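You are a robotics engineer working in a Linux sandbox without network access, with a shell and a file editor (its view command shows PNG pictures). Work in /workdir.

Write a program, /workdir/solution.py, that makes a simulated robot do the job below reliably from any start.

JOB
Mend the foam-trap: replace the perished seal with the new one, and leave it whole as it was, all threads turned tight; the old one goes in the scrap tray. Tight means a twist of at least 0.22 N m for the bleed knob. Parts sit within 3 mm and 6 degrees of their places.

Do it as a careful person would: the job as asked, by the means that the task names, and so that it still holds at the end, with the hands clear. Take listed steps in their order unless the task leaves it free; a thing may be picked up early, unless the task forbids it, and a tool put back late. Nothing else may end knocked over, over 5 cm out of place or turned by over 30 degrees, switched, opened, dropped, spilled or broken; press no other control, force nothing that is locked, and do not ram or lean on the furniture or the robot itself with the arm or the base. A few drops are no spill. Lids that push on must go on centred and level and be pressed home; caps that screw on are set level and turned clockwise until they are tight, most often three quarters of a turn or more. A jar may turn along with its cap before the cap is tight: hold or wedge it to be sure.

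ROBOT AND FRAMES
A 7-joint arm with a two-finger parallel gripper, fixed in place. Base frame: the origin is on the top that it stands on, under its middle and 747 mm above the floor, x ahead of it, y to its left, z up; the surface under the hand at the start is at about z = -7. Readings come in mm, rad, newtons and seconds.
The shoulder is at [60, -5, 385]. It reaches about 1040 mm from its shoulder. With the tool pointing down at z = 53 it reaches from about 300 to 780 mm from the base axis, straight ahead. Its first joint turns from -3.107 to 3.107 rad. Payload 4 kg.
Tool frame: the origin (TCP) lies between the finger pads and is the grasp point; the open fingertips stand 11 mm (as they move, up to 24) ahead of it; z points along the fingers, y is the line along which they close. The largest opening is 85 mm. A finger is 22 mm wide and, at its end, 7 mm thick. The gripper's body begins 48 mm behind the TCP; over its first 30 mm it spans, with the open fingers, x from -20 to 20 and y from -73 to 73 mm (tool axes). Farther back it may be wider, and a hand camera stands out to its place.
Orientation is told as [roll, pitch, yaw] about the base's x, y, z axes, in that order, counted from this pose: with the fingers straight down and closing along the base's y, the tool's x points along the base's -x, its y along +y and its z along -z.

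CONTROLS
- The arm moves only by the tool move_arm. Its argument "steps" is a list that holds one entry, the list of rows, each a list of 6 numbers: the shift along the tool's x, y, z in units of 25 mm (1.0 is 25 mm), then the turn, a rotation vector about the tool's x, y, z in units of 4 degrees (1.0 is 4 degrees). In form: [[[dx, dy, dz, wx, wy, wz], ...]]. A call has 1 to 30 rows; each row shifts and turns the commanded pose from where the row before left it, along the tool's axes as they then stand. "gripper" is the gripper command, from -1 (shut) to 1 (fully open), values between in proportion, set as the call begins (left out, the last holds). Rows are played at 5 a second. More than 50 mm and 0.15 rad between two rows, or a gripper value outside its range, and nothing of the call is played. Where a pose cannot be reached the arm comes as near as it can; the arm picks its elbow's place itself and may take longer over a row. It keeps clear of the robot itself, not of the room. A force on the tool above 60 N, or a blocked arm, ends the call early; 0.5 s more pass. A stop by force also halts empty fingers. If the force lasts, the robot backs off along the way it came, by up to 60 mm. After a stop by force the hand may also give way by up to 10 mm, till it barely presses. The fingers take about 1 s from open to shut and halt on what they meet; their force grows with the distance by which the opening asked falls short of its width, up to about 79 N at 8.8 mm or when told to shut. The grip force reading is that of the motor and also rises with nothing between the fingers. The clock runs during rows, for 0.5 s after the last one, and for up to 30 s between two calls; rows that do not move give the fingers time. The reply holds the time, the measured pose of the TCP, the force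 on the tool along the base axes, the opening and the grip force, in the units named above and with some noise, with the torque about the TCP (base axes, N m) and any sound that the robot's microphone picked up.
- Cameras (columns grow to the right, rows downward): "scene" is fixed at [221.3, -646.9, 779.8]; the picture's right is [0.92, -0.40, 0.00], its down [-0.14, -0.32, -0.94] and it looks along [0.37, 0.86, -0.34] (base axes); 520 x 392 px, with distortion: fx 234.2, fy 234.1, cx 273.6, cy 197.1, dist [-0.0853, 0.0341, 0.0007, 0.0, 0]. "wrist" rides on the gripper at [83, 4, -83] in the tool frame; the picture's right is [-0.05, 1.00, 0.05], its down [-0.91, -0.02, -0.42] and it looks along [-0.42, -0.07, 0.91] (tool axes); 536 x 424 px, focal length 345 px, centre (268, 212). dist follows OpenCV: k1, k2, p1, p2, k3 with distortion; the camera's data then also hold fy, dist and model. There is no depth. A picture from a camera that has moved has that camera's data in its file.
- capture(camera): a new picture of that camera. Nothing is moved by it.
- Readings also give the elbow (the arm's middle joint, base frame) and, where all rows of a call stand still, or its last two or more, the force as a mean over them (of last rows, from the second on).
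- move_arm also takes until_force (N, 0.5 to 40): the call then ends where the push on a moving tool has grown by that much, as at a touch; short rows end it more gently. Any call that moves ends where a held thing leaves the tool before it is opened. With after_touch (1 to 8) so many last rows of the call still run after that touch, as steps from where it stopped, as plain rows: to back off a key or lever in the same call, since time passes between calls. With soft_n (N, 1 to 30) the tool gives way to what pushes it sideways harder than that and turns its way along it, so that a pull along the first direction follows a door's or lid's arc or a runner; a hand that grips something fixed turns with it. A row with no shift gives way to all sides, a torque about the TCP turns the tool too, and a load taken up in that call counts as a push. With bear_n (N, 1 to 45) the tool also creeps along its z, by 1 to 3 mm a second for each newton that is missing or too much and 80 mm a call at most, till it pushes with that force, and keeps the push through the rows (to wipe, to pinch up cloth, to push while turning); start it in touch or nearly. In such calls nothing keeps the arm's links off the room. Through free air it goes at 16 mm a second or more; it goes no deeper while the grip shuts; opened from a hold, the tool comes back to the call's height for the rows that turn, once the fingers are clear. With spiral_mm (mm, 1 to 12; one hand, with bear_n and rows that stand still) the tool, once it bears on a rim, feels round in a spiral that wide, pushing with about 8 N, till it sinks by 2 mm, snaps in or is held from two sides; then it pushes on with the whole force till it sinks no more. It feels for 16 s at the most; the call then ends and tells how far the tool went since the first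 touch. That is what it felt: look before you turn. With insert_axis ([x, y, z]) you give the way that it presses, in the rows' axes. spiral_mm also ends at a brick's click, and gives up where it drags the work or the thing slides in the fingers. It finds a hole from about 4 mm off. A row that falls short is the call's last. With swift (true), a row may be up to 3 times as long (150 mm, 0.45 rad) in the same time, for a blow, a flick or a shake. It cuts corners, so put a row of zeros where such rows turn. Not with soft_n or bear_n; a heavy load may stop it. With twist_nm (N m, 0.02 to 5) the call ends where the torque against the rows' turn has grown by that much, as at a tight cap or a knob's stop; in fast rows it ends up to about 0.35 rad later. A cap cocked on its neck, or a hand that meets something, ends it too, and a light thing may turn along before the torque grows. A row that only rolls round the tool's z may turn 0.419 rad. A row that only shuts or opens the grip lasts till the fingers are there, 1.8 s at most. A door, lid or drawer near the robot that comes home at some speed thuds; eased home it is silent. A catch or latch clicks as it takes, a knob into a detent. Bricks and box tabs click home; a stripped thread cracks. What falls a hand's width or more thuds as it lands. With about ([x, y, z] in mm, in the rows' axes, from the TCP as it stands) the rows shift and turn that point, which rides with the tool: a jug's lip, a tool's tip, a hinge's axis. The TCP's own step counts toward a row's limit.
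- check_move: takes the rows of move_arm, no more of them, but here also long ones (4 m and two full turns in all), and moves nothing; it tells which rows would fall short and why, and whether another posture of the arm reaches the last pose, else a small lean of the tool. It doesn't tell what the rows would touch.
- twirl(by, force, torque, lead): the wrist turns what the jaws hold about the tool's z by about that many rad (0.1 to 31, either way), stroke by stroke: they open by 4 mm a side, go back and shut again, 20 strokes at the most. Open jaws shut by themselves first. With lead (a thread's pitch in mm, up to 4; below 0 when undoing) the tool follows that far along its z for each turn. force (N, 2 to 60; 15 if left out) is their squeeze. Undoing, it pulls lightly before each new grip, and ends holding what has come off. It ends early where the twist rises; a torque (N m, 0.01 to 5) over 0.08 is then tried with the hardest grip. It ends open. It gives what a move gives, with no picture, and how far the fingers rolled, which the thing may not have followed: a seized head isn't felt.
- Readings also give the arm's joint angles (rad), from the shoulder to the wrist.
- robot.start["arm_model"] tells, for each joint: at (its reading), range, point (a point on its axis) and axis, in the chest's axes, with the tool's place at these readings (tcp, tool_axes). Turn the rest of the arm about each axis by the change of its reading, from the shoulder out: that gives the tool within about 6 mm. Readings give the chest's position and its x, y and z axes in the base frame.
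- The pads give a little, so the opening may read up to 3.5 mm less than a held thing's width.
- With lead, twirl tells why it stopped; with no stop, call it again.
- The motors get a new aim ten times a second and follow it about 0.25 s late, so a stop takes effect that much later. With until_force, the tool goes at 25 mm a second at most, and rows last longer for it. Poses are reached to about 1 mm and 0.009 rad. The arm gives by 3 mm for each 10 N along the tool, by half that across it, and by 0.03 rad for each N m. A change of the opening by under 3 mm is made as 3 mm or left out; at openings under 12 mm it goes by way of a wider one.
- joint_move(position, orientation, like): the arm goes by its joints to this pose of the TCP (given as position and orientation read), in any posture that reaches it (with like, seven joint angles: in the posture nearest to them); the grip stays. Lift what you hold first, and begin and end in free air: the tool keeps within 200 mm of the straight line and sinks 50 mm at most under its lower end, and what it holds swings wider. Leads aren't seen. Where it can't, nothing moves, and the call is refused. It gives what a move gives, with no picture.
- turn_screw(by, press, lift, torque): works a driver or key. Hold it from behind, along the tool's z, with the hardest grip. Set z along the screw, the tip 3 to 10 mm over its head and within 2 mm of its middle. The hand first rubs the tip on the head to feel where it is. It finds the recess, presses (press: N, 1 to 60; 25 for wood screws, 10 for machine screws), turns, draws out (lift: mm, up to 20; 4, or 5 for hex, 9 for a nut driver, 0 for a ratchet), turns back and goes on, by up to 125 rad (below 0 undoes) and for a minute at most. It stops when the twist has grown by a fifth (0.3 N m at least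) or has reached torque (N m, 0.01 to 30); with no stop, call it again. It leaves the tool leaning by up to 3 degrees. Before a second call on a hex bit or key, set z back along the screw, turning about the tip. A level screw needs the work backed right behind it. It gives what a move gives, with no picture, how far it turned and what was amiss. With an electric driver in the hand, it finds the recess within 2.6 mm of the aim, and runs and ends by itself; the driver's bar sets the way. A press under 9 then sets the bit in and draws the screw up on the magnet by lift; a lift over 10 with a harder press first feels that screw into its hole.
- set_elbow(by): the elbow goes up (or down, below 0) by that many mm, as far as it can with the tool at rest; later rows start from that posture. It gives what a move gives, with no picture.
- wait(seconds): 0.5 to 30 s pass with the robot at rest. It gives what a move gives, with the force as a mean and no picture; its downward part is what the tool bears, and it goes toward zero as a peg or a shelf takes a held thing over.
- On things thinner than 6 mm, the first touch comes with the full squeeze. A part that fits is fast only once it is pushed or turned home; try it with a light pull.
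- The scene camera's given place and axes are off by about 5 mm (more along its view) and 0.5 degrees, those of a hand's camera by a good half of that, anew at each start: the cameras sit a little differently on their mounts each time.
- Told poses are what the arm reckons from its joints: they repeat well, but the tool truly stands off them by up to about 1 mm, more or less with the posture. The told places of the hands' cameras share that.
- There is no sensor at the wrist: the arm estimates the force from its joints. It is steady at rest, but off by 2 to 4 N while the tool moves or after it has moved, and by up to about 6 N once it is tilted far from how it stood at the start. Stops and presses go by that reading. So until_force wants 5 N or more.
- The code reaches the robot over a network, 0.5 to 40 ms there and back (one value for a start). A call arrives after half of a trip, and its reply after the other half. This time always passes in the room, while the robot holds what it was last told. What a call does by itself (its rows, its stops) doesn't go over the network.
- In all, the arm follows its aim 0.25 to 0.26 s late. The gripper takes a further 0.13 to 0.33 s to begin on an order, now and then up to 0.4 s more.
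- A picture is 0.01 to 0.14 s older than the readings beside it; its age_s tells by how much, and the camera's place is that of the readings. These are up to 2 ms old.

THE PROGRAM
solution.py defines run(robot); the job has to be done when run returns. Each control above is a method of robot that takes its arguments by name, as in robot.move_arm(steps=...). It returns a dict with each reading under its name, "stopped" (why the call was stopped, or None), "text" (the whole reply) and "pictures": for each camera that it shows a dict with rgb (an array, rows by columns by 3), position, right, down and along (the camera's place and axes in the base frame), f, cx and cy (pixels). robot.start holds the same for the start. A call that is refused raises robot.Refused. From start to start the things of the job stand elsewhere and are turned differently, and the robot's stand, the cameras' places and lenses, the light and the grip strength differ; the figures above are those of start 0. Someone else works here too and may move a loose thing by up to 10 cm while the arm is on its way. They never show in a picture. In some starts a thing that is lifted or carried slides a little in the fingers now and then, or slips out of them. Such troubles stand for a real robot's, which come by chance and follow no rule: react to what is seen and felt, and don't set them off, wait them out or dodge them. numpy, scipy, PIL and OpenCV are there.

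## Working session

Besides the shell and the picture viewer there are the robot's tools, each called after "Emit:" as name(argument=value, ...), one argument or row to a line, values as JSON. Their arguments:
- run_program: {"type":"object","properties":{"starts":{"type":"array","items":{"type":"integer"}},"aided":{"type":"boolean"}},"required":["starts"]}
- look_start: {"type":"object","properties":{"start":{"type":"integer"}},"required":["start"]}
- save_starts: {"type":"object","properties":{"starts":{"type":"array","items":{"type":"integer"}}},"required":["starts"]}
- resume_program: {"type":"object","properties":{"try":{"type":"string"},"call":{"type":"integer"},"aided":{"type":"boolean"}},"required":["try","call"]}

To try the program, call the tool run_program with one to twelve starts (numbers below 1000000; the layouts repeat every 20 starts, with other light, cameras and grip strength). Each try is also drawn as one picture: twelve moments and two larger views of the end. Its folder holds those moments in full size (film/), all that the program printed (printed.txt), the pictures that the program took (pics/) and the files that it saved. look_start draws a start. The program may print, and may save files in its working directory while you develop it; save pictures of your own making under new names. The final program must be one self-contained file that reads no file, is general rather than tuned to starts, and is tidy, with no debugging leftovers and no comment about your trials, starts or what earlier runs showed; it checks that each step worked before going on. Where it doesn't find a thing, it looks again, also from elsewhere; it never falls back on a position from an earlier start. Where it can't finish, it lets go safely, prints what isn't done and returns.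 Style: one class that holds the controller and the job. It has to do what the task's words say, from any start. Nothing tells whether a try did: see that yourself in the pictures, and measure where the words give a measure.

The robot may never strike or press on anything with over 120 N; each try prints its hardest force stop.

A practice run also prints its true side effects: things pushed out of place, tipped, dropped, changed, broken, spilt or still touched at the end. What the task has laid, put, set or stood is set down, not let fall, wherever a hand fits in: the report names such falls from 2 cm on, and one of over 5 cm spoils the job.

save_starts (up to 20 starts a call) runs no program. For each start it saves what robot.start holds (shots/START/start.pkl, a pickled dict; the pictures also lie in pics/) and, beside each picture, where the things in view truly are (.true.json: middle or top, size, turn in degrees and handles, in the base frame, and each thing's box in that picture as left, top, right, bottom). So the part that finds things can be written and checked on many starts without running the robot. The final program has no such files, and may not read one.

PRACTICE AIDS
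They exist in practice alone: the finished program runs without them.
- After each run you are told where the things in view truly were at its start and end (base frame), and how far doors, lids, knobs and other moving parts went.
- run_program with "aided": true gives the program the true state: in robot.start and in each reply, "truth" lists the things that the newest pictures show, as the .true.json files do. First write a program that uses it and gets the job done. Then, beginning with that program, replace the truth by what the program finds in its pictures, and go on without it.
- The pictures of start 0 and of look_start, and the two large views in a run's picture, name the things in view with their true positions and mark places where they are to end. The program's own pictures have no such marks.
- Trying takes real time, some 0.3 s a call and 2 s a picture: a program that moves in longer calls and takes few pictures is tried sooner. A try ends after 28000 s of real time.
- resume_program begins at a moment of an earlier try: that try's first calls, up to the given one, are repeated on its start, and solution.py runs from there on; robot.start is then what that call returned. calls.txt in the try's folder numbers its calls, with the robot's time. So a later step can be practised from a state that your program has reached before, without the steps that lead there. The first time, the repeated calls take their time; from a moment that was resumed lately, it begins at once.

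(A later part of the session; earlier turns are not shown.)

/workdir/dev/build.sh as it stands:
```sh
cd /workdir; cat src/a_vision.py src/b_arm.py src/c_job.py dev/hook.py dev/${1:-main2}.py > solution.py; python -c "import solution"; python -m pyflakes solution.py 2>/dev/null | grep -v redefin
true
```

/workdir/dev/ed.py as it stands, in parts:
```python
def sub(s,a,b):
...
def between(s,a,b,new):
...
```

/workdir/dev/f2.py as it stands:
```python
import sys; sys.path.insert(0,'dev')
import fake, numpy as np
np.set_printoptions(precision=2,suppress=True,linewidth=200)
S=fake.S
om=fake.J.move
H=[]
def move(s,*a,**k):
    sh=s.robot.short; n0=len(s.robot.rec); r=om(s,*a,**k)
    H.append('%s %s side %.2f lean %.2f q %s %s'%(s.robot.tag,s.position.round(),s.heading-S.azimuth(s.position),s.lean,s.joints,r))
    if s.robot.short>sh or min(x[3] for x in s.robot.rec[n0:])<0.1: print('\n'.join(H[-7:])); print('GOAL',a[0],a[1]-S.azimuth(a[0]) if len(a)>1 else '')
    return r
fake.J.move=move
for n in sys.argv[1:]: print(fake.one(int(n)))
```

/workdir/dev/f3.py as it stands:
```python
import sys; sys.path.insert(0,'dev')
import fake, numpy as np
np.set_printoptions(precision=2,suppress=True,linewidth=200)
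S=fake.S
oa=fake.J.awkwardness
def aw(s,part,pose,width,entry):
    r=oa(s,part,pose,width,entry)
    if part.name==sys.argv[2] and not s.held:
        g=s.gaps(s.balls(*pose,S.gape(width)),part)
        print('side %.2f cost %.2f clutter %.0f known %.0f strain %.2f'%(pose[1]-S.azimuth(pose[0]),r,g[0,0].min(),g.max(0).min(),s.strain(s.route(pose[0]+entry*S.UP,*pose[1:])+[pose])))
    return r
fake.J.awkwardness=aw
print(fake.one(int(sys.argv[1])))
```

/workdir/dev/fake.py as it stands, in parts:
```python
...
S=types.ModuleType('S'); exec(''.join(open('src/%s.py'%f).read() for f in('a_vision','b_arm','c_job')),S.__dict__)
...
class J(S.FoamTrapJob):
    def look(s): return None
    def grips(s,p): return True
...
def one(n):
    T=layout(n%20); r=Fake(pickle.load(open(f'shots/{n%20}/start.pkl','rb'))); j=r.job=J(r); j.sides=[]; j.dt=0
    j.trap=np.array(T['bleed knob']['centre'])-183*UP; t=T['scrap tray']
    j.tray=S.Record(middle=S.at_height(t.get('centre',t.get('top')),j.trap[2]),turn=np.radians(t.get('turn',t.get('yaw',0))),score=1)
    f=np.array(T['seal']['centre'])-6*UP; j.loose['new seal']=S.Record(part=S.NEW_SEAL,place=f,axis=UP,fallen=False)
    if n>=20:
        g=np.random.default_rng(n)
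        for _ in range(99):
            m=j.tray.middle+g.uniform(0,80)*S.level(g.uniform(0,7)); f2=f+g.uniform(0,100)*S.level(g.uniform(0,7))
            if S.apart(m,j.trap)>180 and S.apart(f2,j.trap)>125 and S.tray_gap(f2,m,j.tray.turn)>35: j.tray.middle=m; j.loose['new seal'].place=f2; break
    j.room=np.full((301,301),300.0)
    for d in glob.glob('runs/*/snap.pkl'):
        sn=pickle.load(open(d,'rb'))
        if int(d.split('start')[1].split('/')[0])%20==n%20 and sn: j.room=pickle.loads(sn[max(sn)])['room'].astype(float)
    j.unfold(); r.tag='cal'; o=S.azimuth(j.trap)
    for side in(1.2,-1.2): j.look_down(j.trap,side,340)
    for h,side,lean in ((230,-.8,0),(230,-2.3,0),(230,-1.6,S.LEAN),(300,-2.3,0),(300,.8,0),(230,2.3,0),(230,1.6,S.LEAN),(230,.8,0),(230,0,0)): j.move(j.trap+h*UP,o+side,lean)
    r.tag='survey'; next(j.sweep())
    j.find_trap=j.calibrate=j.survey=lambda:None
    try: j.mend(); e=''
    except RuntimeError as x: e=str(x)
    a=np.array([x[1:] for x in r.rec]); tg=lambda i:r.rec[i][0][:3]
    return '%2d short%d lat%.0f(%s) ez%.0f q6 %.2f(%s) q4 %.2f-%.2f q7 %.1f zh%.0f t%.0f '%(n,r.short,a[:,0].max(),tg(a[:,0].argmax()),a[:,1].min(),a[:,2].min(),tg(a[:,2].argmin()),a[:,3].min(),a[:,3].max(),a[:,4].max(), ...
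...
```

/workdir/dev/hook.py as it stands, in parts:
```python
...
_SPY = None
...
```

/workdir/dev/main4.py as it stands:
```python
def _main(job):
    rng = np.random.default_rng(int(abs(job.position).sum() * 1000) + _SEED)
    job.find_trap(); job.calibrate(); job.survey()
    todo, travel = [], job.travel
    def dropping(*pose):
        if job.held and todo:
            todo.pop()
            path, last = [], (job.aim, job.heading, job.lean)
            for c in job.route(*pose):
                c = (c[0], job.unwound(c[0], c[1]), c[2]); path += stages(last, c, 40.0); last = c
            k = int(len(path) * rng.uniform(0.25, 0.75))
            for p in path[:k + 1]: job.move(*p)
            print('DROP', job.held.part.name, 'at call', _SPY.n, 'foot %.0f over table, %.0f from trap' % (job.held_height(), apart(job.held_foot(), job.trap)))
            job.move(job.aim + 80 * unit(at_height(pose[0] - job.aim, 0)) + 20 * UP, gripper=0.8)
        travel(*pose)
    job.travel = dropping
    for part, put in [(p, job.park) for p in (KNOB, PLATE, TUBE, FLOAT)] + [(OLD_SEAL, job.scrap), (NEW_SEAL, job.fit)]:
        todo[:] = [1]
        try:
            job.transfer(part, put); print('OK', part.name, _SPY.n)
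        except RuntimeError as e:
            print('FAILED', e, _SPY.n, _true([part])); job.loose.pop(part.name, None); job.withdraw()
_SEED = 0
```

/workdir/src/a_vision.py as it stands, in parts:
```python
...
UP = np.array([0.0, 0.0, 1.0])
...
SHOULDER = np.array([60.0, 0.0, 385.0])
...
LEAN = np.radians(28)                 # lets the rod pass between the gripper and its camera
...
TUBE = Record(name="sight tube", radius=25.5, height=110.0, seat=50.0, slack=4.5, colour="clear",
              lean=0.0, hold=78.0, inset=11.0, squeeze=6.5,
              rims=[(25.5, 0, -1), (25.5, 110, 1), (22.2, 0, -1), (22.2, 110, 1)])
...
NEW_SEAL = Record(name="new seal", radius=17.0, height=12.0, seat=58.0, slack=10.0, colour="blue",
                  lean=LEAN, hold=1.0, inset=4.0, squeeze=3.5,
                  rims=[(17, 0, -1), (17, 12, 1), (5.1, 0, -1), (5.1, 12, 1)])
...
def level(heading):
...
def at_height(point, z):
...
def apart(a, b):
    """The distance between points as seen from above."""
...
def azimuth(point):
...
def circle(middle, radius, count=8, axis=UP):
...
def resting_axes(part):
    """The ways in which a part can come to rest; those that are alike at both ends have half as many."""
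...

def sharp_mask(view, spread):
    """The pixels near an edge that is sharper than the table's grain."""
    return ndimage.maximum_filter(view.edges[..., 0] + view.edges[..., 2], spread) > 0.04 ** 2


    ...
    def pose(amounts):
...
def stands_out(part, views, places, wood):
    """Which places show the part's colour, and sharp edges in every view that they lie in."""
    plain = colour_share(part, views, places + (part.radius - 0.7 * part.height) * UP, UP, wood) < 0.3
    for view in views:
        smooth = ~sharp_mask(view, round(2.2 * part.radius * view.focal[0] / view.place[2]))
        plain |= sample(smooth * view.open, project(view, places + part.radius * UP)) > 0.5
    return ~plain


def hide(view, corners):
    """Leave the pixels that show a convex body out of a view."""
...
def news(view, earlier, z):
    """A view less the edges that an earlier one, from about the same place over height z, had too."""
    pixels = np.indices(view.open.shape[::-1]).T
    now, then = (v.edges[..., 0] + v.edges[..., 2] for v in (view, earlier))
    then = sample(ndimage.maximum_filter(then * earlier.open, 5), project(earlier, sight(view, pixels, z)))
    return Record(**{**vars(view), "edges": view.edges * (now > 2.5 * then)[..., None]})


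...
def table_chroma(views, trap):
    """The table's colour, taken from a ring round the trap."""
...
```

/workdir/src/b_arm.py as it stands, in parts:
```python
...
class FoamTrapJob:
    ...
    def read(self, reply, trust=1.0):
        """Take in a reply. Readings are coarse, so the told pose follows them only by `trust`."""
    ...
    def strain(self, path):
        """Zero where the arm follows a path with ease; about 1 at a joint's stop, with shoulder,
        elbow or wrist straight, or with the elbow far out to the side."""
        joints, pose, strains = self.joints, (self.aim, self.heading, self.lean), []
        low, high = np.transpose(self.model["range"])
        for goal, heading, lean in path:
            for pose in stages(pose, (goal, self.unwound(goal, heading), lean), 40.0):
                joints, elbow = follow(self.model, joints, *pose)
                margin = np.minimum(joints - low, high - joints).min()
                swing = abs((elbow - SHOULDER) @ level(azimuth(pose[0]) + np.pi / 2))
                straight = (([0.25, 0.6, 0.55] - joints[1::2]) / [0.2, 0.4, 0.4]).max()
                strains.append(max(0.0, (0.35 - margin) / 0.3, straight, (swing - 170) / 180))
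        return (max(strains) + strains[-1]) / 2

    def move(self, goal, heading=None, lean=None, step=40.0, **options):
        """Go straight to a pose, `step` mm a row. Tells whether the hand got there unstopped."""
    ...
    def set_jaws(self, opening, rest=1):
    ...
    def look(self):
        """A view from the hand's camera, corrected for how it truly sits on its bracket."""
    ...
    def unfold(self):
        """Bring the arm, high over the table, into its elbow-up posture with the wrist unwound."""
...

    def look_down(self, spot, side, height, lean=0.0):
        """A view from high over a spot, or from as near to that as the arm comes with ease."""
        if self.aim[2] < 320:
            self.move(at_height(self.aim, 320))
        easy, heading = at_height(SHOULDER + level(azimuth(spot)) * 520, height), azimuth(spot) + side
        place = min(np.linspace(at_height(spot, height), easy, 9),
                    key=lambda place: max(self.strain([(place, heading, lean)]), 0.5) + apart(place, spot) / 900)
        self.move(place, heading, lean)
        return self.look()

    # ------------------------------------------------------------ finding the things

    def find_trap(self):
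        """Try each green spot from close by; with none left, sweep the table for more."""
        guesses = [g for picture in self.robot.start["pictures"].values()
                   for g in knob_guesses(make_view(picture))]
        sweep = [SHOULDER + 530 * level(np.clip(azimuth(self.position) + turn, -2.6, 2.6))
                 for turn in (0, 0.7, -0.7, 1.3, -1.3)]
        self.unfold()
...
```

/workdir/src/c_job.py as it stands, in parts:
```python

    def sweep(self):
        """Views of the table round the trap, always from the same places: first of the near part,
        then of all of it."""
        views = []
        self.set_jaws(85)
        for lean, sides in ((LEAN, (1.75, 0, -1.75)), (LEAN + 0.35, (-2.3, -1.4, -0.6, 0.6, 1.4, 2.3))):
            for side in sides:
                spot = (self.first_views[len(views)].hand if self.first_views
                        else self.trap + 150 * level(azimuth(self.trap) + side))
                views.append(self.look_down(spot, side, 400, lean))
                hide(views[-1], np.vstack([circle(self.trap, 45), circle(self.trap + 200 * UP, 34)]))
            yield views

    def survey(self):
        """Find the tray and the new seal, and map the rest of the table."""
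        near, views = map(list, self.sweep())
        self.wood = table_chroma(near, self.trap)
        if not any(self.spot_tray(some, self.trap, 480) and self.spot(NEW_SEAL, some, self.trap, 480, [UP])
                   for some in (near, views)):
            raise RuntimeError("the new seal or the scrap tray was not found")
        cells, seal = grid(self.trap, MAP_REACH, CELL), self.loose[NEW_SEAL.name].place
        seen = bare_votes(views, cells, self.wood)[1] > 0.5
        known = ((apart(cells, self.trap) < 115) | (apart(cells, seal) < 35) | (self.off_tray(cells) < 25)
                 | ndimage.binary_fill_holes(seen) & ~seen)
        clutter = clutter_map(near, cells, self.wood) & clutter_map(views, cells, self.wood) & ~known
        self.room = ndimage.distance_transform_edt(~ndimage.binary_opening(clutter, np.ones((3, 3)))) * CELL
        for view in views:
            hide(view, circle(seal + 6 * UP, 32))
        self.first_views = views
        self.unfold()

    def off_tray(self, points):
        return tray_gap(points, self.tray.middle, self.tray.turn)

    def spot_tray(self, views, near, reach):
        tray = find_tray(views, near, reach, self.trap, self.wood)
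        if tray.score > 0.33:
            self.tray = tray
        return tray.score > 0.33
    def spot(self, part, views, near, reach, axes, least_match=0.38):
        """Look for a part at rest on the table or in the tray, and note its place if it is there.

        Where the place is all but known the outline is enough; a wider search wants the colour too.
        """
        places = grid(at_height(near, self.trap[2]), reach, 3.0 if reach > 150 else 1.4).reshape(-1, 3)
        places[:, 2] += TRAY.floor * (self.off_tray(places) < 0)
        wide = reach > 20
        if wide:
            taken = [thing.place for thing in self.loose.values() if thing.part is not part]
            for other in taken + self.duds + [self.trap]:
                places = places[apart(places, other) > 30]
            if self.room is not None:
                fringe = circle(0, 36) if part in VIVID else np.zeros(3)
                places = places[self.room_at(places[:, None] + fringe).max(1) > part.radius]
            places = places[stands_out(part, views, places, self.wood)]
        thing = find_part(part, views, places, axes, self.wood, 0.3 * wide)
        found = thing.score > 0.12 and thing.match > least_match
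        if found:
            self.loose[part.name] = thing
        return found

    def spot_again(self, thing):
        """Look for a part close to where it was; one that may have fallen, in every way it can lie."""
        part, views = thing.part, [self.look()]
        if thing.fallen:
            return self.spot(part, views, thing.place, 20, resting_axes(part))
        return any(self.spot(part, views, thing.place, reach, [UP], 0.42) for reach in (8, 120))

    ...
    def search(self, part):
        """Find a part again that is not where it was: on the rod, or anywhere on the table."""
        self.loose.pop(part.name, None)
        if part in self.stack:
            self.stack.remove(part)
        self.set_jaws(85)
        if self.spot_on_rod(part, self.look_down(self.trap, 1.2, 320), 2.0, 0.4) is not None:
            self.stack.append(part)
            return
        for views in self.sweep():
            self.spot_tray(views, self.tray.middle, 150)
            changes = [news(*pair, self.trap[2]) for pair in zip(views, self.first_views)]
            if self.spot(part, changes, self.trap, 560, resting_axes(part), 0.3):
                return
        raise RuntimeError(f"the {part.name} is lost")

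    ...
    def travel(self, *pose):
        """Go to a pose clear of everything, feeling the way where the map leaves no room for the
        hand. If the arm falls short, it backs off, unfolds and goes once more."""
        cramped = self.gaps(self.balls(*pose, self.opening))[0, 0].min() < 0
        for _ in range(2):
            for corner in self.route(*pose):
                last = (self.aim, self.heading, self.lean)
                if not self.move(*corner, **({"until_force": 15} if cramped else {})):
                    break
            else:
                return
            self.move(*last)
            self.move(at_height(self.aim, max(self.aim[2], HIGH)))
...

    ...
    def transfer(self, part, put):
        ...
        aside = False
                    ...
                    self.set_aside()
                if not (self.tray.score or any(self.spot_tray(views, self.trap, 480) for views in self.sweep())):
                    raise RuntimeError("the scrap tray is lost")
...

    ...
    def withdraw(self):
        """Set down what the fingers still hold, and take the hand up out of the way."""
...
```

View /workdir/dev/t.png

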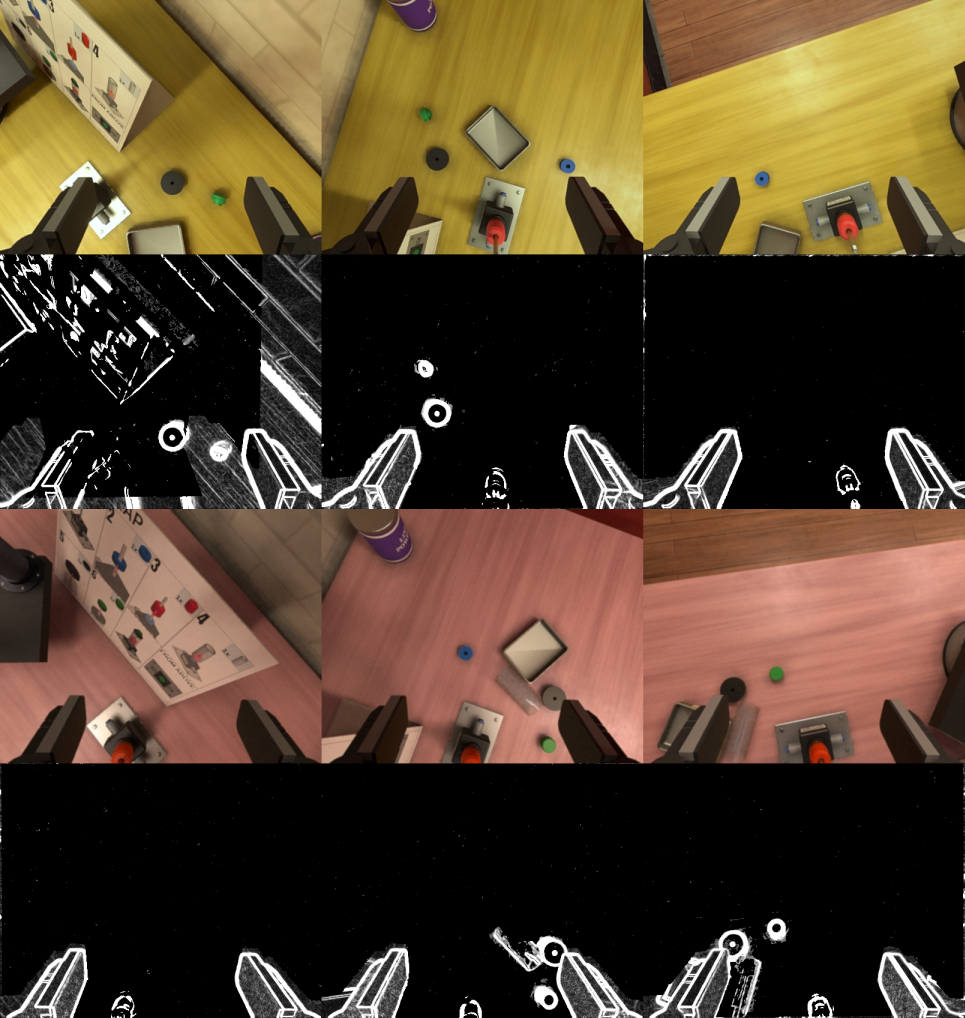

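```bash
cd /workdir && python - <<'E'
import sys,re; sys.path.insert(0,'dev')
from ed import *
s=open('src/a_vision.py').read()
s=sub(s,"def sharp_mask(view, spread):","def sharp_mask(view, spread, least=0.04):")
s=sub(s,"spread) > 0.04 ** 2","spread) > least ** 2")
s=sub(s,"""        smooth = ~sharp_mask(view, round(2.2 * part.radius * view.focal[0] / view.place[2]))
""","""        spread = round(2.2 * part.radius * view.focal[0] / view.place[2])
        smooth = ~sharp_mask(view, spread, 0.015 if part is TUBE else 0.04)
""")
s=sub(s,"""    return Record(**{**vars(view), "edges": view.edges * (now > 2.5 * then)[..., None]})""",
"""    fresh = (now > 2.5 * then) & ndimage.binary_erosion(view.open, iterations=5)
    return Record(**{**vars(view), "edges": view.edges * fresh[..., None]})""")
open('src/a_vision.py','w').write(s)
s=open('src/c_job.py').read()
s=sub(s,"wide = reach > 20","wide = reach > 50")
s=sub(s,"thing.place, 20, resting_axes(part))","thing.place, 15 + part.height / 4, resting_axes(part), 0.3)")
s=sub(s,"560, resting_axes(part), 0.3)","560, resting_axes(part), 0.24)")
s=sub(s,"thing.score > 0.12 and thing.match > least_match","thing.score > 0.3 * least_match and thing.match > least_match")
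open('src/c_job.py','w').write(s)
E
python dev/t15.py 021 si; sed -i "s/r.tag='survey'; next(j.sweep())/r.tag='survey'; list(j.sweep()); j.unfold()/; s/def look(s): return None/def look(s): return S.Record()/" dev/fake.py
python - <<'E'
import sys,re; sys.path.insert(0,'dev')
from ed import *
s=open('src/b_arm.py').read()
s=sub(s,"""        self.move(place, heading, lean)
        return self.look()""","""        self.move(place, heading, lean)
        return Record(**vars(self.look()), hand=place)""")
open('src/b_arm.py','w').write(s)
E
time python dev/fake.py 60
```

```text
start0 293 sight  True n25843 62s d682 tilt 90/90 m0.39 s0.22 [ 60. 456.  -8.] vs [306.0, -180.0, -722.0]
start1 199 sight  False n19844 47s d34 tilt 90/90 m0.23 s0.14 [483. 409.  -4.] vs [452.0, 421.0, 21.0]
start2 181 sight  True n40722 91s d2 tilt 90/90 m0.58 s0.19
start3 223 sight  True n18451 39s d1 tilt 90/90 m0.36 s0.21
start5 168 sight  True n17098 34s d1 tilt 90/90 m0.46 s0.16
start6 197 sight  True n9989 23s d0 tilt 90/90 m0.65 s0.23
start7 184 sight  True n6081 14s d1 tilt 90/90 m0.52 s0.16
start8 331 sight  True n33684 75s d2 tilt 90/90 m0.58 s0.17
 0 short0 lat328(sur) ez429 q6 0.05(sur) q4 0.62-2.19 q7 2.5 zh296 t249 t43:-2.5 f38:2.5 f61:2.0 p38:2.5 p57:2.5 n53:2.2 n38:2.5 f61:2.0 f38:2.5 t43:-2.5 dt0.4
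 1 short0 lat338(sur) ez439 q6 0.09(sur) q4 0.67-2.03 q7 2.5 zh300 t236 f44:2.5 f55:2.5 p44:2.5 p67:1.2 n64:1.8 n44:2.5 f55:2.2 f44:2.5
 2 short0 lat337(sur) ez435 q6 0.09(sur) q4 0.65-2.00 q7 2.5 zh293 t236 f45:2.5 f57:2.2 p45:2.5 p72:1.2 n47:2.5 n45:2.5 f57:2.2 f45:2.5
 3 short0 lat331(sur) ez452 q6 0.11(sur) q4 0.70-1.95 q7 2.4 zh302 t233 f46:2.5 f60:2.0 p46:2.5 p70:1.2 n50:2.2 n46:2.5 f60:2.0 f46:2.5
 4 short0 lat191(new) ez484 q6 0.04(sur) q4 0.93-2.27 q7 2.5 zh302 t248 t43:-2.3 f32:2.2 f51:2.5 p32:2.5 p57:1.2 n44:1.8 n32:2.5 f51:2.2 f32:2.5 t43:-2.3
 5 short2 lat283(sur) ez456 q6 0.03(sur) q4 0.72-2.32 q7 2.6 zh295 t250 b43:-2.2 f34:2.5 f55:2.5 p34:2.5 p61:1.8 n46:2.2 n34:2.5 f55:2.2 f34:2.5 b43:-1.8
 6 short0 lat300(sur) ez454 q6 0.05(sur) q4 0.69-2.24 q7 2.5 zh304 t245 t43:-2.2 f33:2.5 f60:2.0 p33:2.5 p55:1.8 n54:1.8 n33:2.5 f60:2.0 f33:2.5 t43:-2.0
 7 short0 lat341(sur) ez435 q6 0.06(sur) q4 0.66-2.17 q7 2.5 zh296 t235 f38:2.5 f57:2.2 p38:2.5 p64:1.8 n56:2.5 n38:2.5 f57:2.2 f38:2.5
 8 short0 lat310(sur) ez501 q6 0.05(sur) q4 1.01-2.24 q7 2.5 zh301 t235 f34:2.2 f50:2.5 p34:2.5 p66:1.2 n54:1.8 n34:2.5 f50:2.5 f34:2.5
 9 short0 lat336(sur) ez475 q6 0.06(sur) q4 0.86-2.16 q7 2.4 zh294 t234 f39:2.5 f58:2.0 p39:2.5 p58:1.2 n61:1.5 n39:2.5 f58:2.0 f39:2.5
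10 short0 lat337(sur) ez439 q6 0.08(sur) q4 0.57-2.07 q7 2.5 zh380 t241 f43:2.5 f54:2.5 p43:2.5 p72:-1.0 n52:-2.5 n43:-2.5 f54:-2.5 f43:-2.5
11 short0 lat326(sur) ez395 q6 0.14(sur) q4 0.32-1.94 q7 2.4 zh380 t266 b43:-2.5 f49:2.5 f61:2.2 p49:2.5 p69:1.2 n55:1.2 n49:2.5 f61:-1.2 f49:1.5 b43:-2.5
12 short0 lat346(sur) ez456 q6 0.08(sur) q4 0.70-2.09 q7 2.4 zh300 t238 f42:2.5 f57:2.2 p42:2.5 p70:1.0 n58:1.7 n42:2.5 f57:2.2 f42:2.5
13 short0 lat345(sur) ez473 q6 0.07(sur) q4 0.98-2.10 q7 2.5 zh294 t231 f41:2.5 f44:2.5 p41:2.5 p52:2.0 n56:2.0 n41:2.5 f44:2.5 f41:2.5
14 short0 lat341(sur) ez496 q6 0.07(sur) q4 1.02-2.10 q7 2.5 zh302 t244 b46:-2.0 f41:2.5 f43:2.5 p41:2.5 p71:1.0 n55:2.0 n41:2.5 f43:2.5 f41:2.5 b46:-1.8
15 short0 lat322(sur) ez438 q6 0.04(sur) q4 0.63-2.23 q7 2.5 zh296 t237 f36:2.5 f61:2.0 p36:2.5 p57:1.2 n37:2.5 n36:2.5 f61:2.0 f36:2.5
16 short0 lat288(sur) ez460 q6 0.05(sur) q4 0.76-2.23 q7 2.5 zh304 t230 f36:2.5 f52:2.5 p36:2.5 p67:1.5 n62:1.7 n36:2.5 f52:2.5 f36:2.5
17 short0 lat338(sur) ez433 q6 0.07(sur) q4 0.67-2.08 q7 2.4 zh293 t235 f42:2.5 f61:2.0 p42:2.5 p66:1.2 n60:2.0 n42:2.5 f61:2.0 f42:2.5
18 short5 lat258(sur) ez458 q6 -0.37(new) q4 0.40-2.13 q7 2.7 zh298 t245 f61:-2.0 f53:-2.5 p61:-2.0 p40:-2.5 n49:0.5 n61:1.2 f53:2.0 f61:2.0
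19 short4 lat291(sur) ez441 q6 0.20(sur) q4 0.63-1.93 q7 2.4 zh301 t230 f55:2.2 f58:2.2 p55:2.2 p36:2.5 n50:2.5 n55:2.2 f58:2.0 f55:2.2
20 short0 lat328(sur) ez423 q6 0.05(sur) q4 0.54-2.19 q7 2.4 zh296 t249 t44:-2.5 f38:2.5 f59:2.2 p38:2.5 p60:2.0 n54:2.2 n38:2.5 f59:2.0 f38:2.5 t44:-2.2
21 short0 lat338(sur) ez457 q6 0.09(sur) q4 0.75-2.29 q7 2.8 zh380 t253 b44:-2.2 f44:2.5 f43:-1.5 p44:-0.5 p61:-1.8 n71:-1.2 n44:-0.5 f43:-1.8 f44:-2.5 b44:0.8
22 short0 lat337(sur) ez445 q6 0.09(sur) q4 0.70-2.00 q7 2.5 zh293 t236 f45:2.5 f57:2.2 p45:2.5 p74:1.0 n47:2.5 n45:2.5 f57:2.2 f45:2.5
23 short0 lat331(sur) ez450 q6 0.11(sur) q4 0.70-1.95 q7 2.4 zh302 t249 t43:-2.5 f46:2.5 f60:2.0 p46:2.5 p67:1.5 n51:1.2 n46:2.5 f60:2.0 f46:2.5 t43:-2.5
24 short0 lat194(per) ez437 q6 0.04(sur) q4 0.57-2.27 q7 2.5 zh302 t234 f32:2.5 f56:2.5 p32:2.5 p55:1.2 n46:2.2 n32:2.5 f56:2.2 f32:2.5
25 short2 lat283(sur) ez455 q6 0.03(sur) q4 0.72-2.32 q7 2.5 zh295 t247 b43:-2.2 f34:2.5 f55:2.5 p34:2.5 p62:1.8 n45:2.2 n34:2.5 f55:2.2 f34:2.5 b43:-1.8
26 short0 lat300(sur) ez454 q6 0.05(sur) q4 0.69-2.24 q7 2.4 zh304 t245 t43:-2.2 f33:2.5 f60:2.0 p33:2.5 p51:1.8 n55:1.2 n33:2.5 f60:2.0 f33:2.5 t43:-2.0
27 short0 lat341(sur) ez448 q6 0.06(sur) q4 0.71-2.17 q7 2.5 zh296 t236 f38:2.5 f57:2.2 p38:2.5 p67:1.5 n56:2.0 n38:2.5 f57:2.2 f38:2.5
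28 short0 lat310(sur) ez486 q6 0.05(sur) q4 0.93-2.24 q7 2.5 zh301 t243 t44:-2.2 f34:2.5 f51:2.5 p34:2.5 p68:1.2 n52:2.0 n34:2.5 f51:2.5 f34:2.5 t44:-2.0
29 short0 lat336(sur) ez477 q6 0.06(sur) q4 0.89-2.16 q7 2.5 zh294 t251 b43:-2.5 f39:2.5 f52:2.5 p39:2.5 p58:1.2 n59:1.5 n39:2.5 f52:2.5 f39:2.5 b43:-2.5
30 short0 lat337(sur) ez455 q6 0.08(sur) q4 0.73-2.07 q7 2.5 zh380 t241 f43:2.5 f55:2.5 p43:2.5 p70:-1.0 n51:-2.5 n43:-2.5 f55:-2.2 f43:-2.5
31 short0 lat326(sur) ez429 q6 0.14(sur) q4 0.61-1.93 q7 2.4 zh296 t253 t43:-2.5 f49:2.5 f61:2.0 p49:2.5 p76:1.0 n49:1.5 n49:2.5 f61:2.0 f49:2.5 t43:-2.5
32 short0 lat346(sur) ez461 q6 0.08(sur) q4 0.74-2.09 q7 2.5 zh300 t238 f42:2.5 f54:2.5 p42:2.5 p69:1.0 n61:1.7 n42:2.5 f54:2.2 f42:2.5
33 short0 lat345(sur) ez428 q6 0.07(sur) q4 0.61-2.10 q7 2.4 zh294 t231 f41:2.5 f61:2.0 p41:2.5 p49:2.0 n61:1.7 n41:2.5 f61:2.0 f41:2.5
34 short0 lat341(sur) ez460 q6 0.07(sur) q4 0.73-2.10 q7 2.5 zh302 t248 t44:-2.5 f41:2.5 f55:2.5 p41:2.5 p71:1.0 n54:2.0 n41:2.5 f55:2.2 f41:2.5 t44:-2.2
35 short0 lat322(sur) ez438 q6 0.04(sur) q4 0.63-2.23 q7 2.5 zh296 t236 f36:2.5 f61:2.0 p36:2.5 p57:1.2 n42:2.5 n36:2.5 f61:2.0 f36:2.5
36 short0 lat288(sur) ez478 q6 0.05(sur) q4 0.84-2.23 q7 2.5 zh304 t233 f36:2.2 f52:2.2 p36:2.5 p66:1.5 n56:2.0 n36:2.2 f52:2.2 f36:2.2
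37 short0 lat338(sur) ez438 q6 0.07(sur) q4 0.69-2.08 q7 2.4 zh293 t235 f42:2.5 f60:2.0 p42:2.5 p65:1.2 n60:2.0 n42:2.5 f60:2.0 f42:2.5
38 short4 lat258(sur) ez475 q6 0.32(sur) q4 0.40-1.74 q7 2.4 zh298 t232 f61:1.8 f43:2.5 p61:2.0 p46:1.5 n44:2.5 n61:2.0 f43:2.5 f61:2.0
39 short4 lat291(sur) ez453 q6 0.20(sur) q4 0.76-2.10 q7 2.4 zh301 t231 f55:-2.2 f54:-2.5 p55:-2.2 p32:-1.8 n50:-2.5 n55:-2.2 f54:-2.5 f55:-2.2
40 short0 lat328(sur) ez428 q6 0.05(sur) q4 0.60-2.19 q7 2.5 zh296 t247 b45:-2.2 f38:2.5 f58:2.2 p38:2.5 p56:2.5 n62:1.8 n38:2.5 f58:2.2 f38:2.5 b45:-2.2
41 short0 lat338(sur) ez445 q6 0.09(sur) q4 0.67-2.29 q7 2.9 zh380 t256 b44:-2.2 f44:2.5 f43:-1.8 p44:-0.5 p67:-1.5 n65:-1.8 n44:-0.5 f43:-1.5 f44:-2.5
42 short0 lat337(sur) ez410 q6 0.09(sur) q4 0.54-2.00 q7 2.4 zh293 t250 f45:2.5 f63:1.7 p45:2.5 p68:1.5 n46:1.4 n58:1.0 n58:2.2 n45:2.5 f63:1.7 f45:2.5
43 short0 lat331(sur) ez440 q6 0.11(sur) q4 0.77-2.11 q7 2.8 zh380 t242 f46:2.5 f43:-1.5 p46:-1.0 p75:0.5 n50:-0.5 n46:-1.0 f43:-1.5 f46:-1.0
44 short0 lat181(sur) ez484 q6 0.04(sur) q4 0.93-2.27 q7 2.5 zh302 t246 t44:-2.2 f32:2.2 f51:2.5 p32:2.5 p57:1.2 n42:2.2 n32:2.5 f51:2.2 f32:2.5 t44:-1.8
45 short2 lat283(sur) ez489 q6 0.03(sur) q4 0.97-2.32 q7 2.5 zh295 t249 b43:-2.2 f34:2.2 f51:2.0 p34:2.5 p57:2.0 n51:2.2 n34:2.5 f51:1.8 f34:2.2 b43:-1.8
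46 short0 lat300(sur) ez515 q6 0.05(sur) q4 1.15-2.24 q7 2.6 zh304 t246 b44:-2.2 f33:2.5 f43:2.5 p33:2.5 p52:1.5 n60:1.5 n33:2.5 f43:2.5 f33:2.5 b44:-2.0
47 short0 lat341(sur) ez438 q6 0.06(sur) q4 0.64-2.17 q7 2.4 zh296 t235 f38:2.5 f56:2.2 p38:2.5 p65:1.8 n61:1.8 n38:2.5 f56:2.2 f38:2.5
48 short0 lat310(sur) ez485 q6 0.05(sur) q4 0.90-2.24 q7 2.5 zh301 t243 t45:-2.0 f34:2.5 f50:2.5 p34:2.5 p69:1.2 n59:1.5 n34:2.5 f50:2.5 f34:2.5 t45:-1.8
49 short0 lat336(sur) ez461 q6 0.06(sur) q4 0.79-2.16 q7 2.4 zh380 t249 f39:2.5 f59:2.0 p39:2.5 p64:1.2 n67:-1.0 n39:2.2 f59:2.0 f39:2.2 b48:-1.0
50 short0 lat337(sur) ez383 q6 0.08(sur) q4 0.65-2.07 q7 2.4 zh297 t236 f43:2.5 f56:2.2 p43:2.5 p78:-0.8 n56:-2.5 n43:-2.5 f56:-2.2 f43:-2.5
51 short0 lat326(sur) ez414 q6 0.14(sur) q4 0.41-2.12 q7 2.8 zh380 t267 b43:-2.5 f49:2.5 f43:-2.2 p49:-0.5 p70:1.2 n56:1.8 n49:2.5 f43:-1.8 f49:-0.5
52 short0 lat346(sur) ez449 q6 0.08(sur) q4 0.67-2.09 q7 2.4 zh300 t237 f42:2.5 f60:2.0 p42:2.5 p73:1.0 n59:1.2 n42:2.5 f60:2.0 f42:2.5
53 short0 lat345(sur) ez478 q6 0.07(sur) q4 0.99-2.10 q7 2.5 zh294 t230 f41:2.5 f44:2.5 p41:2.5 p52:2.0 n59:1.8 n41:2.5 f44:2.5 f41:2.5
54 short0 lat341(sur) ez460 q6 0.07(sur) q4 0.73-2.10 q7 2.5 zh302 t248 t44:-2.5 f41:2.5 f55:2.5 p41:2.5 p69:1.0 n54:2.0 n41:2.5 f55:2.2 f41:2.5 t44:-2.2
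55 short0 lat322(sur) ez533 q6 0.04(sur) q4 1.14-2.23 q7 2.5 zh296 t238 f36:2.5 f44:2.5 p36:2.5 p63:1.0 n38:2.5 n36:2.5 f44:2.5 f36:2.5
56 short0 lat288(sur) ez485 q6 0.05(sur) q4 0.49-2.23 q7 2.7 zh380 t248 f36:2.5 f45:2.5 p36:2.5 p73:1.0 n62:-1.2 n36:2.5 f45:2.0 f36:2.5 t47:-0.5
57 short0 lat338(sur) ez448 q6 0.07(sur) q4 0.76-2.08 q7 2.4 zh293 t231 f42:2.5 f59:2.0 p42:2.5 p61:1.2 n58:2.0 n42:2.5 f59:2.0 f42:2.5
58 short6 lat258(sur) ez471 q6 0.32(sur) q4 0.23-1.95 q7 2.5 zh405 t238 f61:1.8 f53:1.5 p61:2.0 p39:-2.0 n51:-2.0 n61:-2.0 f53:-2.5 f61:-2.0
59 short4 lat291(sur) ez441 q6 0.20(sur) q4 0.63-1.91 q7 2.4 zh301 t231 f55:2.2 f58:2.2 p55:2.2 p37:2.5 n50:2.5 n55:2.2 f58:2.0 f55:2.2
high 9 of 60
real	2m48.704s
user	5m17.280s
sys	0m0.764s
```

```bash
cd /workdir && python - <<'E'
import sys,re; sys.path.insert(0,'dev')
from ed import *
s=open('src/c_job.py').read()
s=between(s,"    def sweep(self):","        cells, seal = grid",'''    def look_around(self, side, out, lean):
        return self.look_down(self.trap + out * level(azimuth(self.trap) + side), side, 400, lean)

    def survey(self):
        """Find the tray and the new seal, looking farther out if need be, and map the table."""
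        self.set_jaws(85)
        near = [self.look_around(side, 150, LEAN) for side in (1.75, 0, -1.75)]
        views = near + [self.look_around(side, 0, 0.0) for side in (-0.8, 0.8)]
        self.wood = table_chroma(near, self.trap)

        def found(some):
            return self.spot_tray(some, self.trap, 480) and self.spot(NEW_SEAL, some, self.trap, 480, [UP])

        if not (found(near) or found(views)):
            far = [self.look_around(side, 150, LEAN + 0.25) for side in (2.3, 1.4, 0.6, -0.6, -1.4, -2.3)]
            views += far
            if not (found(far) or found(views)):
                raise RuntimeError("the new seal or the scrap tray was not found")
            self.unfold()
''')
s=sub(s,"""        self.first_views = views
        self.unfold()
""",'''        self.first_views = views

    def survey_again(self):
        """New views from the places of the first ones, without the trap."""
        self.set_jaws(85)
        views = [self.look_from(*first.pose) for first in self.first_views]
        for view in views:
            hide(view, np.vstack([circle(self.trap, 45), circle(self.trap + 200 * UP, 34)]))
        return views
''')
s=between(s,"        for views in self.sweep():\n            self.spot_tray(views, self.tray.middle","        raise RuntimeError(f\"the {part.name} is lost",'''        for _ in range(2):
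            views = self.survey_again()
            self.spot_tray(views, self.tray.middle, 150)
            changes = [news(*pair, self.trap[2]) for pair in zip(views, self.first_views)]
            if self.spot(part, changes, self.trap, 560, resting_axes(part), 0.22):
                return
''')
s=sub(s,"any(self.spot_tray(views, self.trap, 480) for views in self.sweep())","self.spot_tray(self.survey_again(), self.trap, 480)")
open('src/c_job.py','w').write(s)
s=open('src/b_arm.py').read()
s=between(s,"    def look_down","    # ------------------------------------------------------------ finding",'''    def look_from(self, *pose):
        if self.aim[2] < 320:
            self.move(at_height(self.aim, 320))
        self.move(*pose)
        return Record(**vars(self.look()), pose=pose)

    def look_down(self, spot, side, height, lean=0.0):
        """A view from high over a spot, or from as near to that as the arm comes with ease."""
        easy, heading = at_height(SHOULDER + level(azimuth(spot)) * 520, height), azimuth(spot) + side
        place = min(np.linspace(at_height(spot, height), easy, 9),
                    key=lambda place: max(self.strain([(place, heading, lean)]), 0.6) + apart(place, spot) / 900)
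        return self.look_from(place, heading, lean)

''')
open('src/b_arm.py','w').write(s)
s=open('src/a_vision.py').read()
s=sub(s,"0.015 if part is TUBE","0.025 if part is TUBE")
open('src/a_vision.py','w').write(s)
s=open('dev/fake.py').read()
s=sub(s,"list(j.sweep()); j.unfold()","[j.look_around(*a) for a in ((1.75,150,S.LEAN),(0,150,S.LEAN),(-1.75,150,S.LEAN),(-.8,0,0),(.8,0,0))]")
open('dev/fake.py','w').write(s)
s=open('dev/f3.py').read()
s=s.replace("and not s.held","and s.held and S.apart(pose[0],s.trap)>30").replace("g.max(0).min()","g.max(0)[1:].min()")
open('dev/f3.py','w').write(s)
E
python dev/f3.py 0 "top plate" | awk 'NR%3==1'
```

```text
side -2.50 cost 1.02 clutter 29 known 24 strain 0.18
side -1.75 cost 1.47 clutter 9 known 34 strain 0.04
side -1.00 cost 0.44 clutter 32 known 22 strain 0.10
side -0.25 cost 0.66 clutter 36 known 26 strain 0.39
side 0.50 cost 1.02 clutter 60 known 24 strain 0.58
side 1.25 cost 1.40 clutter 48 known 29 strain 0.68
side 2.00 cost 1.68 clutter 59 known 22 strain 0.72
 0 short0 lat169(sur) ez499 q6 0.53(sig) q4 0.98-2.09 q7 2.6 zh296 t231 t43:-1.2 f38:1.5 f61:1.2 p38:1.8 p57:2.0 n53:2.2 n38:2.0 f61:1.5 f38:2.0 t43:-1.0 dt0.5
```

```bash
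cd /workdir && python dev/fake.py 80 | cut -c1-150 | tail -12
```

```text
58 short2 lat237(flo) ez468 q6 0.44(ble) q4 0.22-1.95 q7 2.5 zh405 t232 f61:2.0 f53:1.5 p61:2.0 p39:-2.0 n51:-2.0 n61:-2.0 f53:-2.5 f61:-2.0
75 short0 lat268(new) ez441 q6 -0.10(new) q4 0.63-2.35 q7 2.6 zh296 t244 f36:2.5 f61:2.0 p36:2.5 p58:1.2 n37:-2.5 n36:-1.0 f61:1.0 f36:1.8
high 12 of 80
```

```bash
cd /workdir && python dev/f2.py 58 | head -8;  python dev/f2.py 75 | head -8
```

```text
float [ 18. 529.  29.] side 1.52 lean 0.49 q [ 1.03  1.25 -0.65  1.46  0.23  0.68  1.67] True
float [ 18. 529.  85.] side 1.52 lean 0.49 q [ 1.01  1.14 -0.68  1.48  0.2   0.75  1.64] True
perished seal [ 18. 529. 230.] side 1.52 lean 0.49 q [ 0.97  0.91 -0.77  1.43  0.11  1.01  1.58] True
perished seal [275. 569. 230.] side 2.01 lean 0.49 q [ 0.83  1.19 -0.72  0.67  0.22  1.62  1.99] True
perished seal [275. 569.  80.] side 2.01 lean 0.49 q [ 0.82  1.38 -0.68  0.74  0.26  1.38  2.05] True
perished seal [275. 569. 226.] side 2.01 lean 0.49 q [ 0.83  1.2  -0.72  0.67  0.22  1.61  1.99] True
perished seal [281. 570. 369.] side 2.01 lean 0.47 q [ 0.89  1.09 -0.72  0.38  0.18  1.92  1.94] False
GOAL [275.24 569.39 380.  ] 2.0078544378248555
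new seal [434.   6.  20.] side -2.51 lean 0.49 q [ 0.53  1.16  0.56  1.66 -0.37  0.9  -2.35] True
new seal [434.   6.  50.] side -2.51 lean 0.49 q [ 0.54  1.1   0.59  1.67 -0.35  0.94 -2.35] True
new seal [390. 109. 146.] side -1.75 lean 0.49 q [ 1.08  0.76  0.58  2.03  0.07  0.66 -2.09] True
new seal [356. 186. 216.] side -1.20 lean 0.49 q [ 1.44  0.48  0.61  2.23  0.45  0.53 -1.92] True
new seal [345. 212. 224.] side -1.01 lean 0.49 q [ 1.52  0.42  0.6   2.29  0.58  0.45 -1.86] True
new seal [345. 212. 210.] side -1.01 lean 0.49 q [ 1.52  0.47  0.61  2.3   0.59  0.39 -1.89] True
new seal [345. 212.  78.] side -1.01 lean 0.49 q [ 1.54  0.96  0.68  2.35  0.57 -0.1  -2.06] True
GOAL [345.08 211.91  77.81] 
```

```bash
cd /workdir && python - <<'E'
import sys,re; sys.path.insert(0,'dev')
from ed import *
s=open('src/b_arm.py').read()
s=sub(s,"return (max(strains) + strains[-1]) / 2","return (max(strains) + strains[-1]) / 2 + 3 * max(0.0, max(strains) - 0.8)")
open('src/b_arm.py','w').write(s)
E
python dev/fake.py 120 | cut -c1-150 | tail -12
python - <<'E'
import sys,re; sys.path.insert(0,'/workdir/dev')
from ed import *
s=open('/workdir/dev/main4.py').read()
s=sub(s,"job.loose.pop(part.name, None); job.withdraw()","job.withdraw(); t = _SPY.truth[part.name.replace('new ', '')]\n            job.loose[part.name] = Record(part=part, place=at_height(t['centre'], job.trap[2]), axis=UP, fallen=True)")
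open('/workdir/dev/main4.py','w').write(s)
s=open('/workdir/dev/hook.py').read()
s=s.replace("[-300:]","[-100:]")
open('/workdir/dev/hook.py','w').write(s)
E
sh dev/build.sh main4
```

```text
43 short0 lat198(sur) ez465 q6 0.46(flo) q4 0.73-1.89 q7 2.7 zh302 t242 f46:1.5 f43:2.5 CRAMPED CRAMPED p46:2.0 p75:1.0 n50:1.5 n46:1.5 f43:0.5 f43:0.
75 short0 lat237(new) ez441 q6 0.16(new) q4 0.63-2.23 q7 2.5 zh296 t243 f36:2.5 f61:2.0 p36:2.5 p58:1.2 n37:-2.5 n36:-1.2 CRAMPED CRAMPED f61:1.0 f36:
106 short0 lat186(flo) ez435 q6 0.39(ble) q4 0.63-2.22 q7 2.7 zh304 t257 t44:-1.8 f33:1.8 f43:2.5 CRAMPED CRAMPED p33:2.0 p55:1.5 n54:1.8 n33:2.0 f43:
high 11 of 120
```

Emit:
run_program(
  starts=[9,10,11,12,13,14,15,18],
  aided=true,
)

```text
start 9: the program ran to its end; ended at 1251 s after 518 calls; force stops 0; side effects: none; picture: runs/022_start9/film.png
truly, at the start (base frame, mm): seal middle [671.0, -25.0, -2.0], turned 150.0 degrees; float middle [442.0, 81.0, 83.0], turned -11.0 degrees; sight tube middle [442.0, 81.0, 97.0], turned -11.0 degrees; top plate middle [442.0, 81.0, 155.0], turned -11.0 degrees; bleed knob middle [442.0, 81.0, 174.0], turned -11.0 degrees; perished seal middle [442.0, 81.0, 56.0], turned -11.0 degrees; scrap tray top [633.0, 110.0, -4.0], turned 127.0 degrees; scrap tray middle [633.0, 110.0, 4.0], turned 127.0 degrees
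truly, at the end (base frame, mm): seal middle [533.0, -61.0, 20.0], turned -152.0 degrees; float middle [622.0, -139.0, 13.0], turned -64.0 degrees; sight tube middle [462.0, -160.0, 47.0], turned -144.0 degrees; top plate middle [562.0, 250.0, 1.0], turned 73.0 degrees; bleed knob middle [532.0, -70.0, 3.0], turned -130.0 degrees; perished seal middle [632.0, 109.0, 2.0], turned 173.0 degrees; scrap tray top [633.0, 110.0, -4.0], turned 127.0 degrees; scrap tray middle [633.0, 110.0, 4.0], turned 127.0 degrees
: it left the fingers; trying again.
FAILED the new seal is lost 517  TRUE [533. -61.  14.] tilt 180
END real 1965 s, pics 98

start 10: the program ran to its end; ended at 1189 s after 510 calls; force stops 0; side effects: none; picture: runs/022_start10/film.png
truly, at the start (base frame, mm): seal middle [567.0, -94.0, 0.0], turned -70.0 degrees; float middle [483.0, 45.0, 85.0], turned -7.0 degrees; sight tube middle [483.0, 45.0, 99.0], turned -7.0 degrees; top plate middle [483.0, 45.0, 157.0], turned -7.0 degrees; bleed knob middle [483.0, 45.0, 177.0], turned 122.0 degrees; perished seal middle [483.0, 45.0, 58.0], turned -7.0 degrees; scrap tray top [782.0, -43.0, -2.0], turned 23.0 degrees
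truly, at the end (base frame, mm): seal middle [483.0, 46.0, 58.0], turned -74.0 degrees; float middle [613.0, 256.0, 15.0], turned 4.0 degrees; sight tube middle [621.0, 34.0, 19.0], turned 20.0 degrees; top plate middle [450.0, -199.0, 3.0], turned -139.0 degrees; bleed knob middle [644.0, 116.0, 5.0], turned 180.0 degrees; perished seal middle [785.0, -45.0, 4.0], turned 117.0 degrees; scrap tray top [782.0, -44.0, -2.0], turned 24.0 degrees; leaflet middle [216.0, 273.0, 126.0], turned -5.0 degrees; scrap tray middle [782.0, -44.0, 6.0], turned 24.0 degrees
 foot 206 over table, 163 from trap
The new seal: it left the fingers; trying again.
OK new seal 510
END real 2179 s, pics 106

start 11: the program ran to its end; ended at 1094 s after 391 calls; force stops 0; side effects: fob knob on the floor; fob seal old was dropped, not set down; picture: runs/022_start11/film.png
truly, at the start (base frame, mm): seal middle [566.0, 222.0, -2.0], turned -99.0 degrees; float middle [413.0, 346.0, 83.0], turned 12.0 degrees; sight tube middle [413.0, 346.0, 97.0], turned 12.0 degrees; top plate middle [413.0, 346.0, 155.0], turned 12.0 degrees; bleed knob middle [413.0, 346.0, 176.0], turned -164.0 degrees; perished seal middle [413.0, 346.0, 56.0], turned 12.0 degrees; scrap tray top [626.0, 398.0, -4.0], turned 6.0 degrees
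truly, at the end (base frame, mm): seal middle [480.0, 312.0, 4.0], turned 99.0 degrees; float middle [484.0, 38.0, 13.0], turned -3.0 degrees; sight tube middle [572.0, 107.0, 47.0], turned -89.0 degrees; top plate middle [463.0, 147.0, 1.0], turned -106.0 degrees; perished seal middle [627.0, 397.0, 2.0], turned 16.0 degrees; scrap tray top [626.0, 398.0, -4.0], turned 6.0 degrees; scrap tray middle [626.0, 398.0, 5.0], turned 6.0 degrees; leaflet middle [205.0, 484.0, 125.0], turned 18.0 degrees
fingers; trying again.
FAILED the new seal could not be picked up 390  TRUE [480. 312.  -2.] tilt 17
END real 1622 s, pics 81

start 12: the program ran to its end; ended at 1070 s after 438 calls; force stops 0; side effects: fob knob on the floor; picture: runs/022_start12/film.png
truly, at the start (base frame, mm): seal middle [144.0, 574.0, 2.0], turned -62.0 degrees; float middle [30.0, 414.0, 87.0], turned 57.0 degrees; sight tube middle [30.0, 414.0, 101.0], turned 57.0 degrees; top plate middle [30.0, 414.0, 159.0], turned 57.0 degrees; bleed knob middle [30.0, 414.0, 180.0], turned 160.0 degrees; scrap tray top [277.0, 664.0, 0.0], turned 12.0 degrees
truly, at the end (base frame, mm): 
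 foot 126 over table, 123 from trap
The new seal: it left the fingers; trying again.
OK new seal 438
END real 1657 s, pics 85

start 13: the program did not end by itself; ended at 809 s after 339 calls; force stops 0; side effects: fob seal is still touched; fob seal old was dropped, not set down; picture: runs/022_start13/film.png
truly, at the start (base frame, mm): seal middle [494.0, 361.0, -3.0], turned -137.0 degrees; float middle [354.0, 290.0, 82.0], turned 10.0 degrees; sight tube middle [354.0, 290.0, 96.0], turned 10.0 degrees; top plate middle [354.0, 290.0, 154.0], turned 10.0 degrees; bleed knob middle [354.0, 290.0, 174.0], turned 142.0 degrees; perished seal middle [354.0, 290.0, 55.0], turned 10.0 degrees; scrap tray top [538.0, 204.0, -5.0], turned -164.0 degrees
truly, at the end (base frame, mm): seal middle [389.0, 308.0, 192.0], turned -123.0 degrees; float middle [493.0, 50.0, 12.0], turned -137.0 degrees; sight tube middle [214.0, 400.0, 46.0], turned -90.0 degrees; top plate middle [429.0, 463.0, 0.0], turned 124.0 degrees; bleed knob middle [314.0, 461.0, 2.0], turned -42.0 degrees; perished seal middle [531.0, 212.0, 1.0], turned 135.0 degrees; scrap tray top [538.0, 204.0, -5.0], turned -164.0 degrees; scrap tray middle [538.0, 204.0, 4.0], turned -164.0 degrees

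start 14: the program ran to its end; ended at 955 s after 402 calls; force stops 0; side effects: none; picture: runs/022_start14/film.png
truly, at the start (base frame, mm): seal middle [594.0, 129.0, 3.0], turned 1.0 degrees; float middle [426.0, 190.0, 88.0], turned -8.0 degrees; sight tube middle [426.0, 190.0, 102.0], turned -8.0 degrees; top plate middle [426.0, 190.0, 160.0], turned -8.0 degrees; bleed knob middle [426.0, 190.0, 182.0], turned -9.0 degrees; scrap tray top [756.0, 115.0, 1.0], turned -13.0 degrees
truly, at the end (base frame, mm): 
5 foot 140 over table, 78 from trap
The new seal: it left the fingers; trying again.
OK new seal 402
END real 1609 s, pics 79

start 15: the program ran to its end; ended at 1025 s after 413 calls; force stops 0; side effects: none; picture: runs/022_start15/film.png
truly, at the start (base frame, mm): seal middle [425.0, 69.0, -1.0], turned 97.0 degrees; float middle [350.0, 210.0, 84.0], turned -4.0 degrees; sight tube middle [350.0, 210.0, 98.0], turned -4.0 degrees; top plate middle [350.0, 210.0, 156.0], turned -4.0 degrees; bleed knob middle [350.0, 210.0, 176.0], turned -4.0 degrees; perished seal middle [350.0, 210.0, 57.0], turned -4.0 degrees; scrap tray top [624.0, 61.0, -3.0], turned -36.0 degrees; scrap tray middle [624.0, 61.0, 5.0], turned -36.0 degrees
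truly, at the end (base frame, mm): seal middle [141.0, 61.0, -1.0], turned -51.0 degrees; float middle [499.0, -20.0, 14.0], turned -144.0 degrees; sight tube middle [610.0, 260.0, 48.0], turned -8.0 degrees; top plate middle [520.0, 181.0, 2.0], turned 21.0 degrees; bleed knob middle [501.0, 301.0, 4.0], turned -7.0 degrees; perished seal middle [624.0, 64.0, 3.0], turned 171.0 degrees; scrap tray top [627.0, 58.0, -3.0], turned -37.0 degrees
ngers; trying again.
FAILED the arm does not reach where it has to 412  TRUE [141.  61.  -7.] tilt 0
END real 1712 s, pics 82

start 18: the program ran to its end; ended at 952 s after 383 calls; force stops 0; side effects: none; picture: runs/022_start18/film.png
truly, at the start (base frame, mm): seal middle [257.0, 453.0, -1.0], turned -63.0 degrees; float middle [270.0, 569.0, 84.0], turned -84.0 degrees; sight tube middle [270.0, 569.0, 98.0], turned -84.0 degrees; top plate middle [270.0, 569.0, 156.0], turned -84.0 degrees; bleed knob middle [270.0, 569.0, 178.0], turned -5.0 degrees; perished seal middle [270.0, 569.0, 57.0], turned -84.0 degrees; scrap tray top [290.0, 331.0, -3.0], turned 10.0 degrees; line powder tin middle [692.0, 178.0, 59.0], turned -96.0 degrees
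truly, at the end (base frame, mm): 
 foot 127 over table, 112 from trap
The new seal: it left the fingers; trying again.
OK new seal 383
END real 1695 s, pics 75
```

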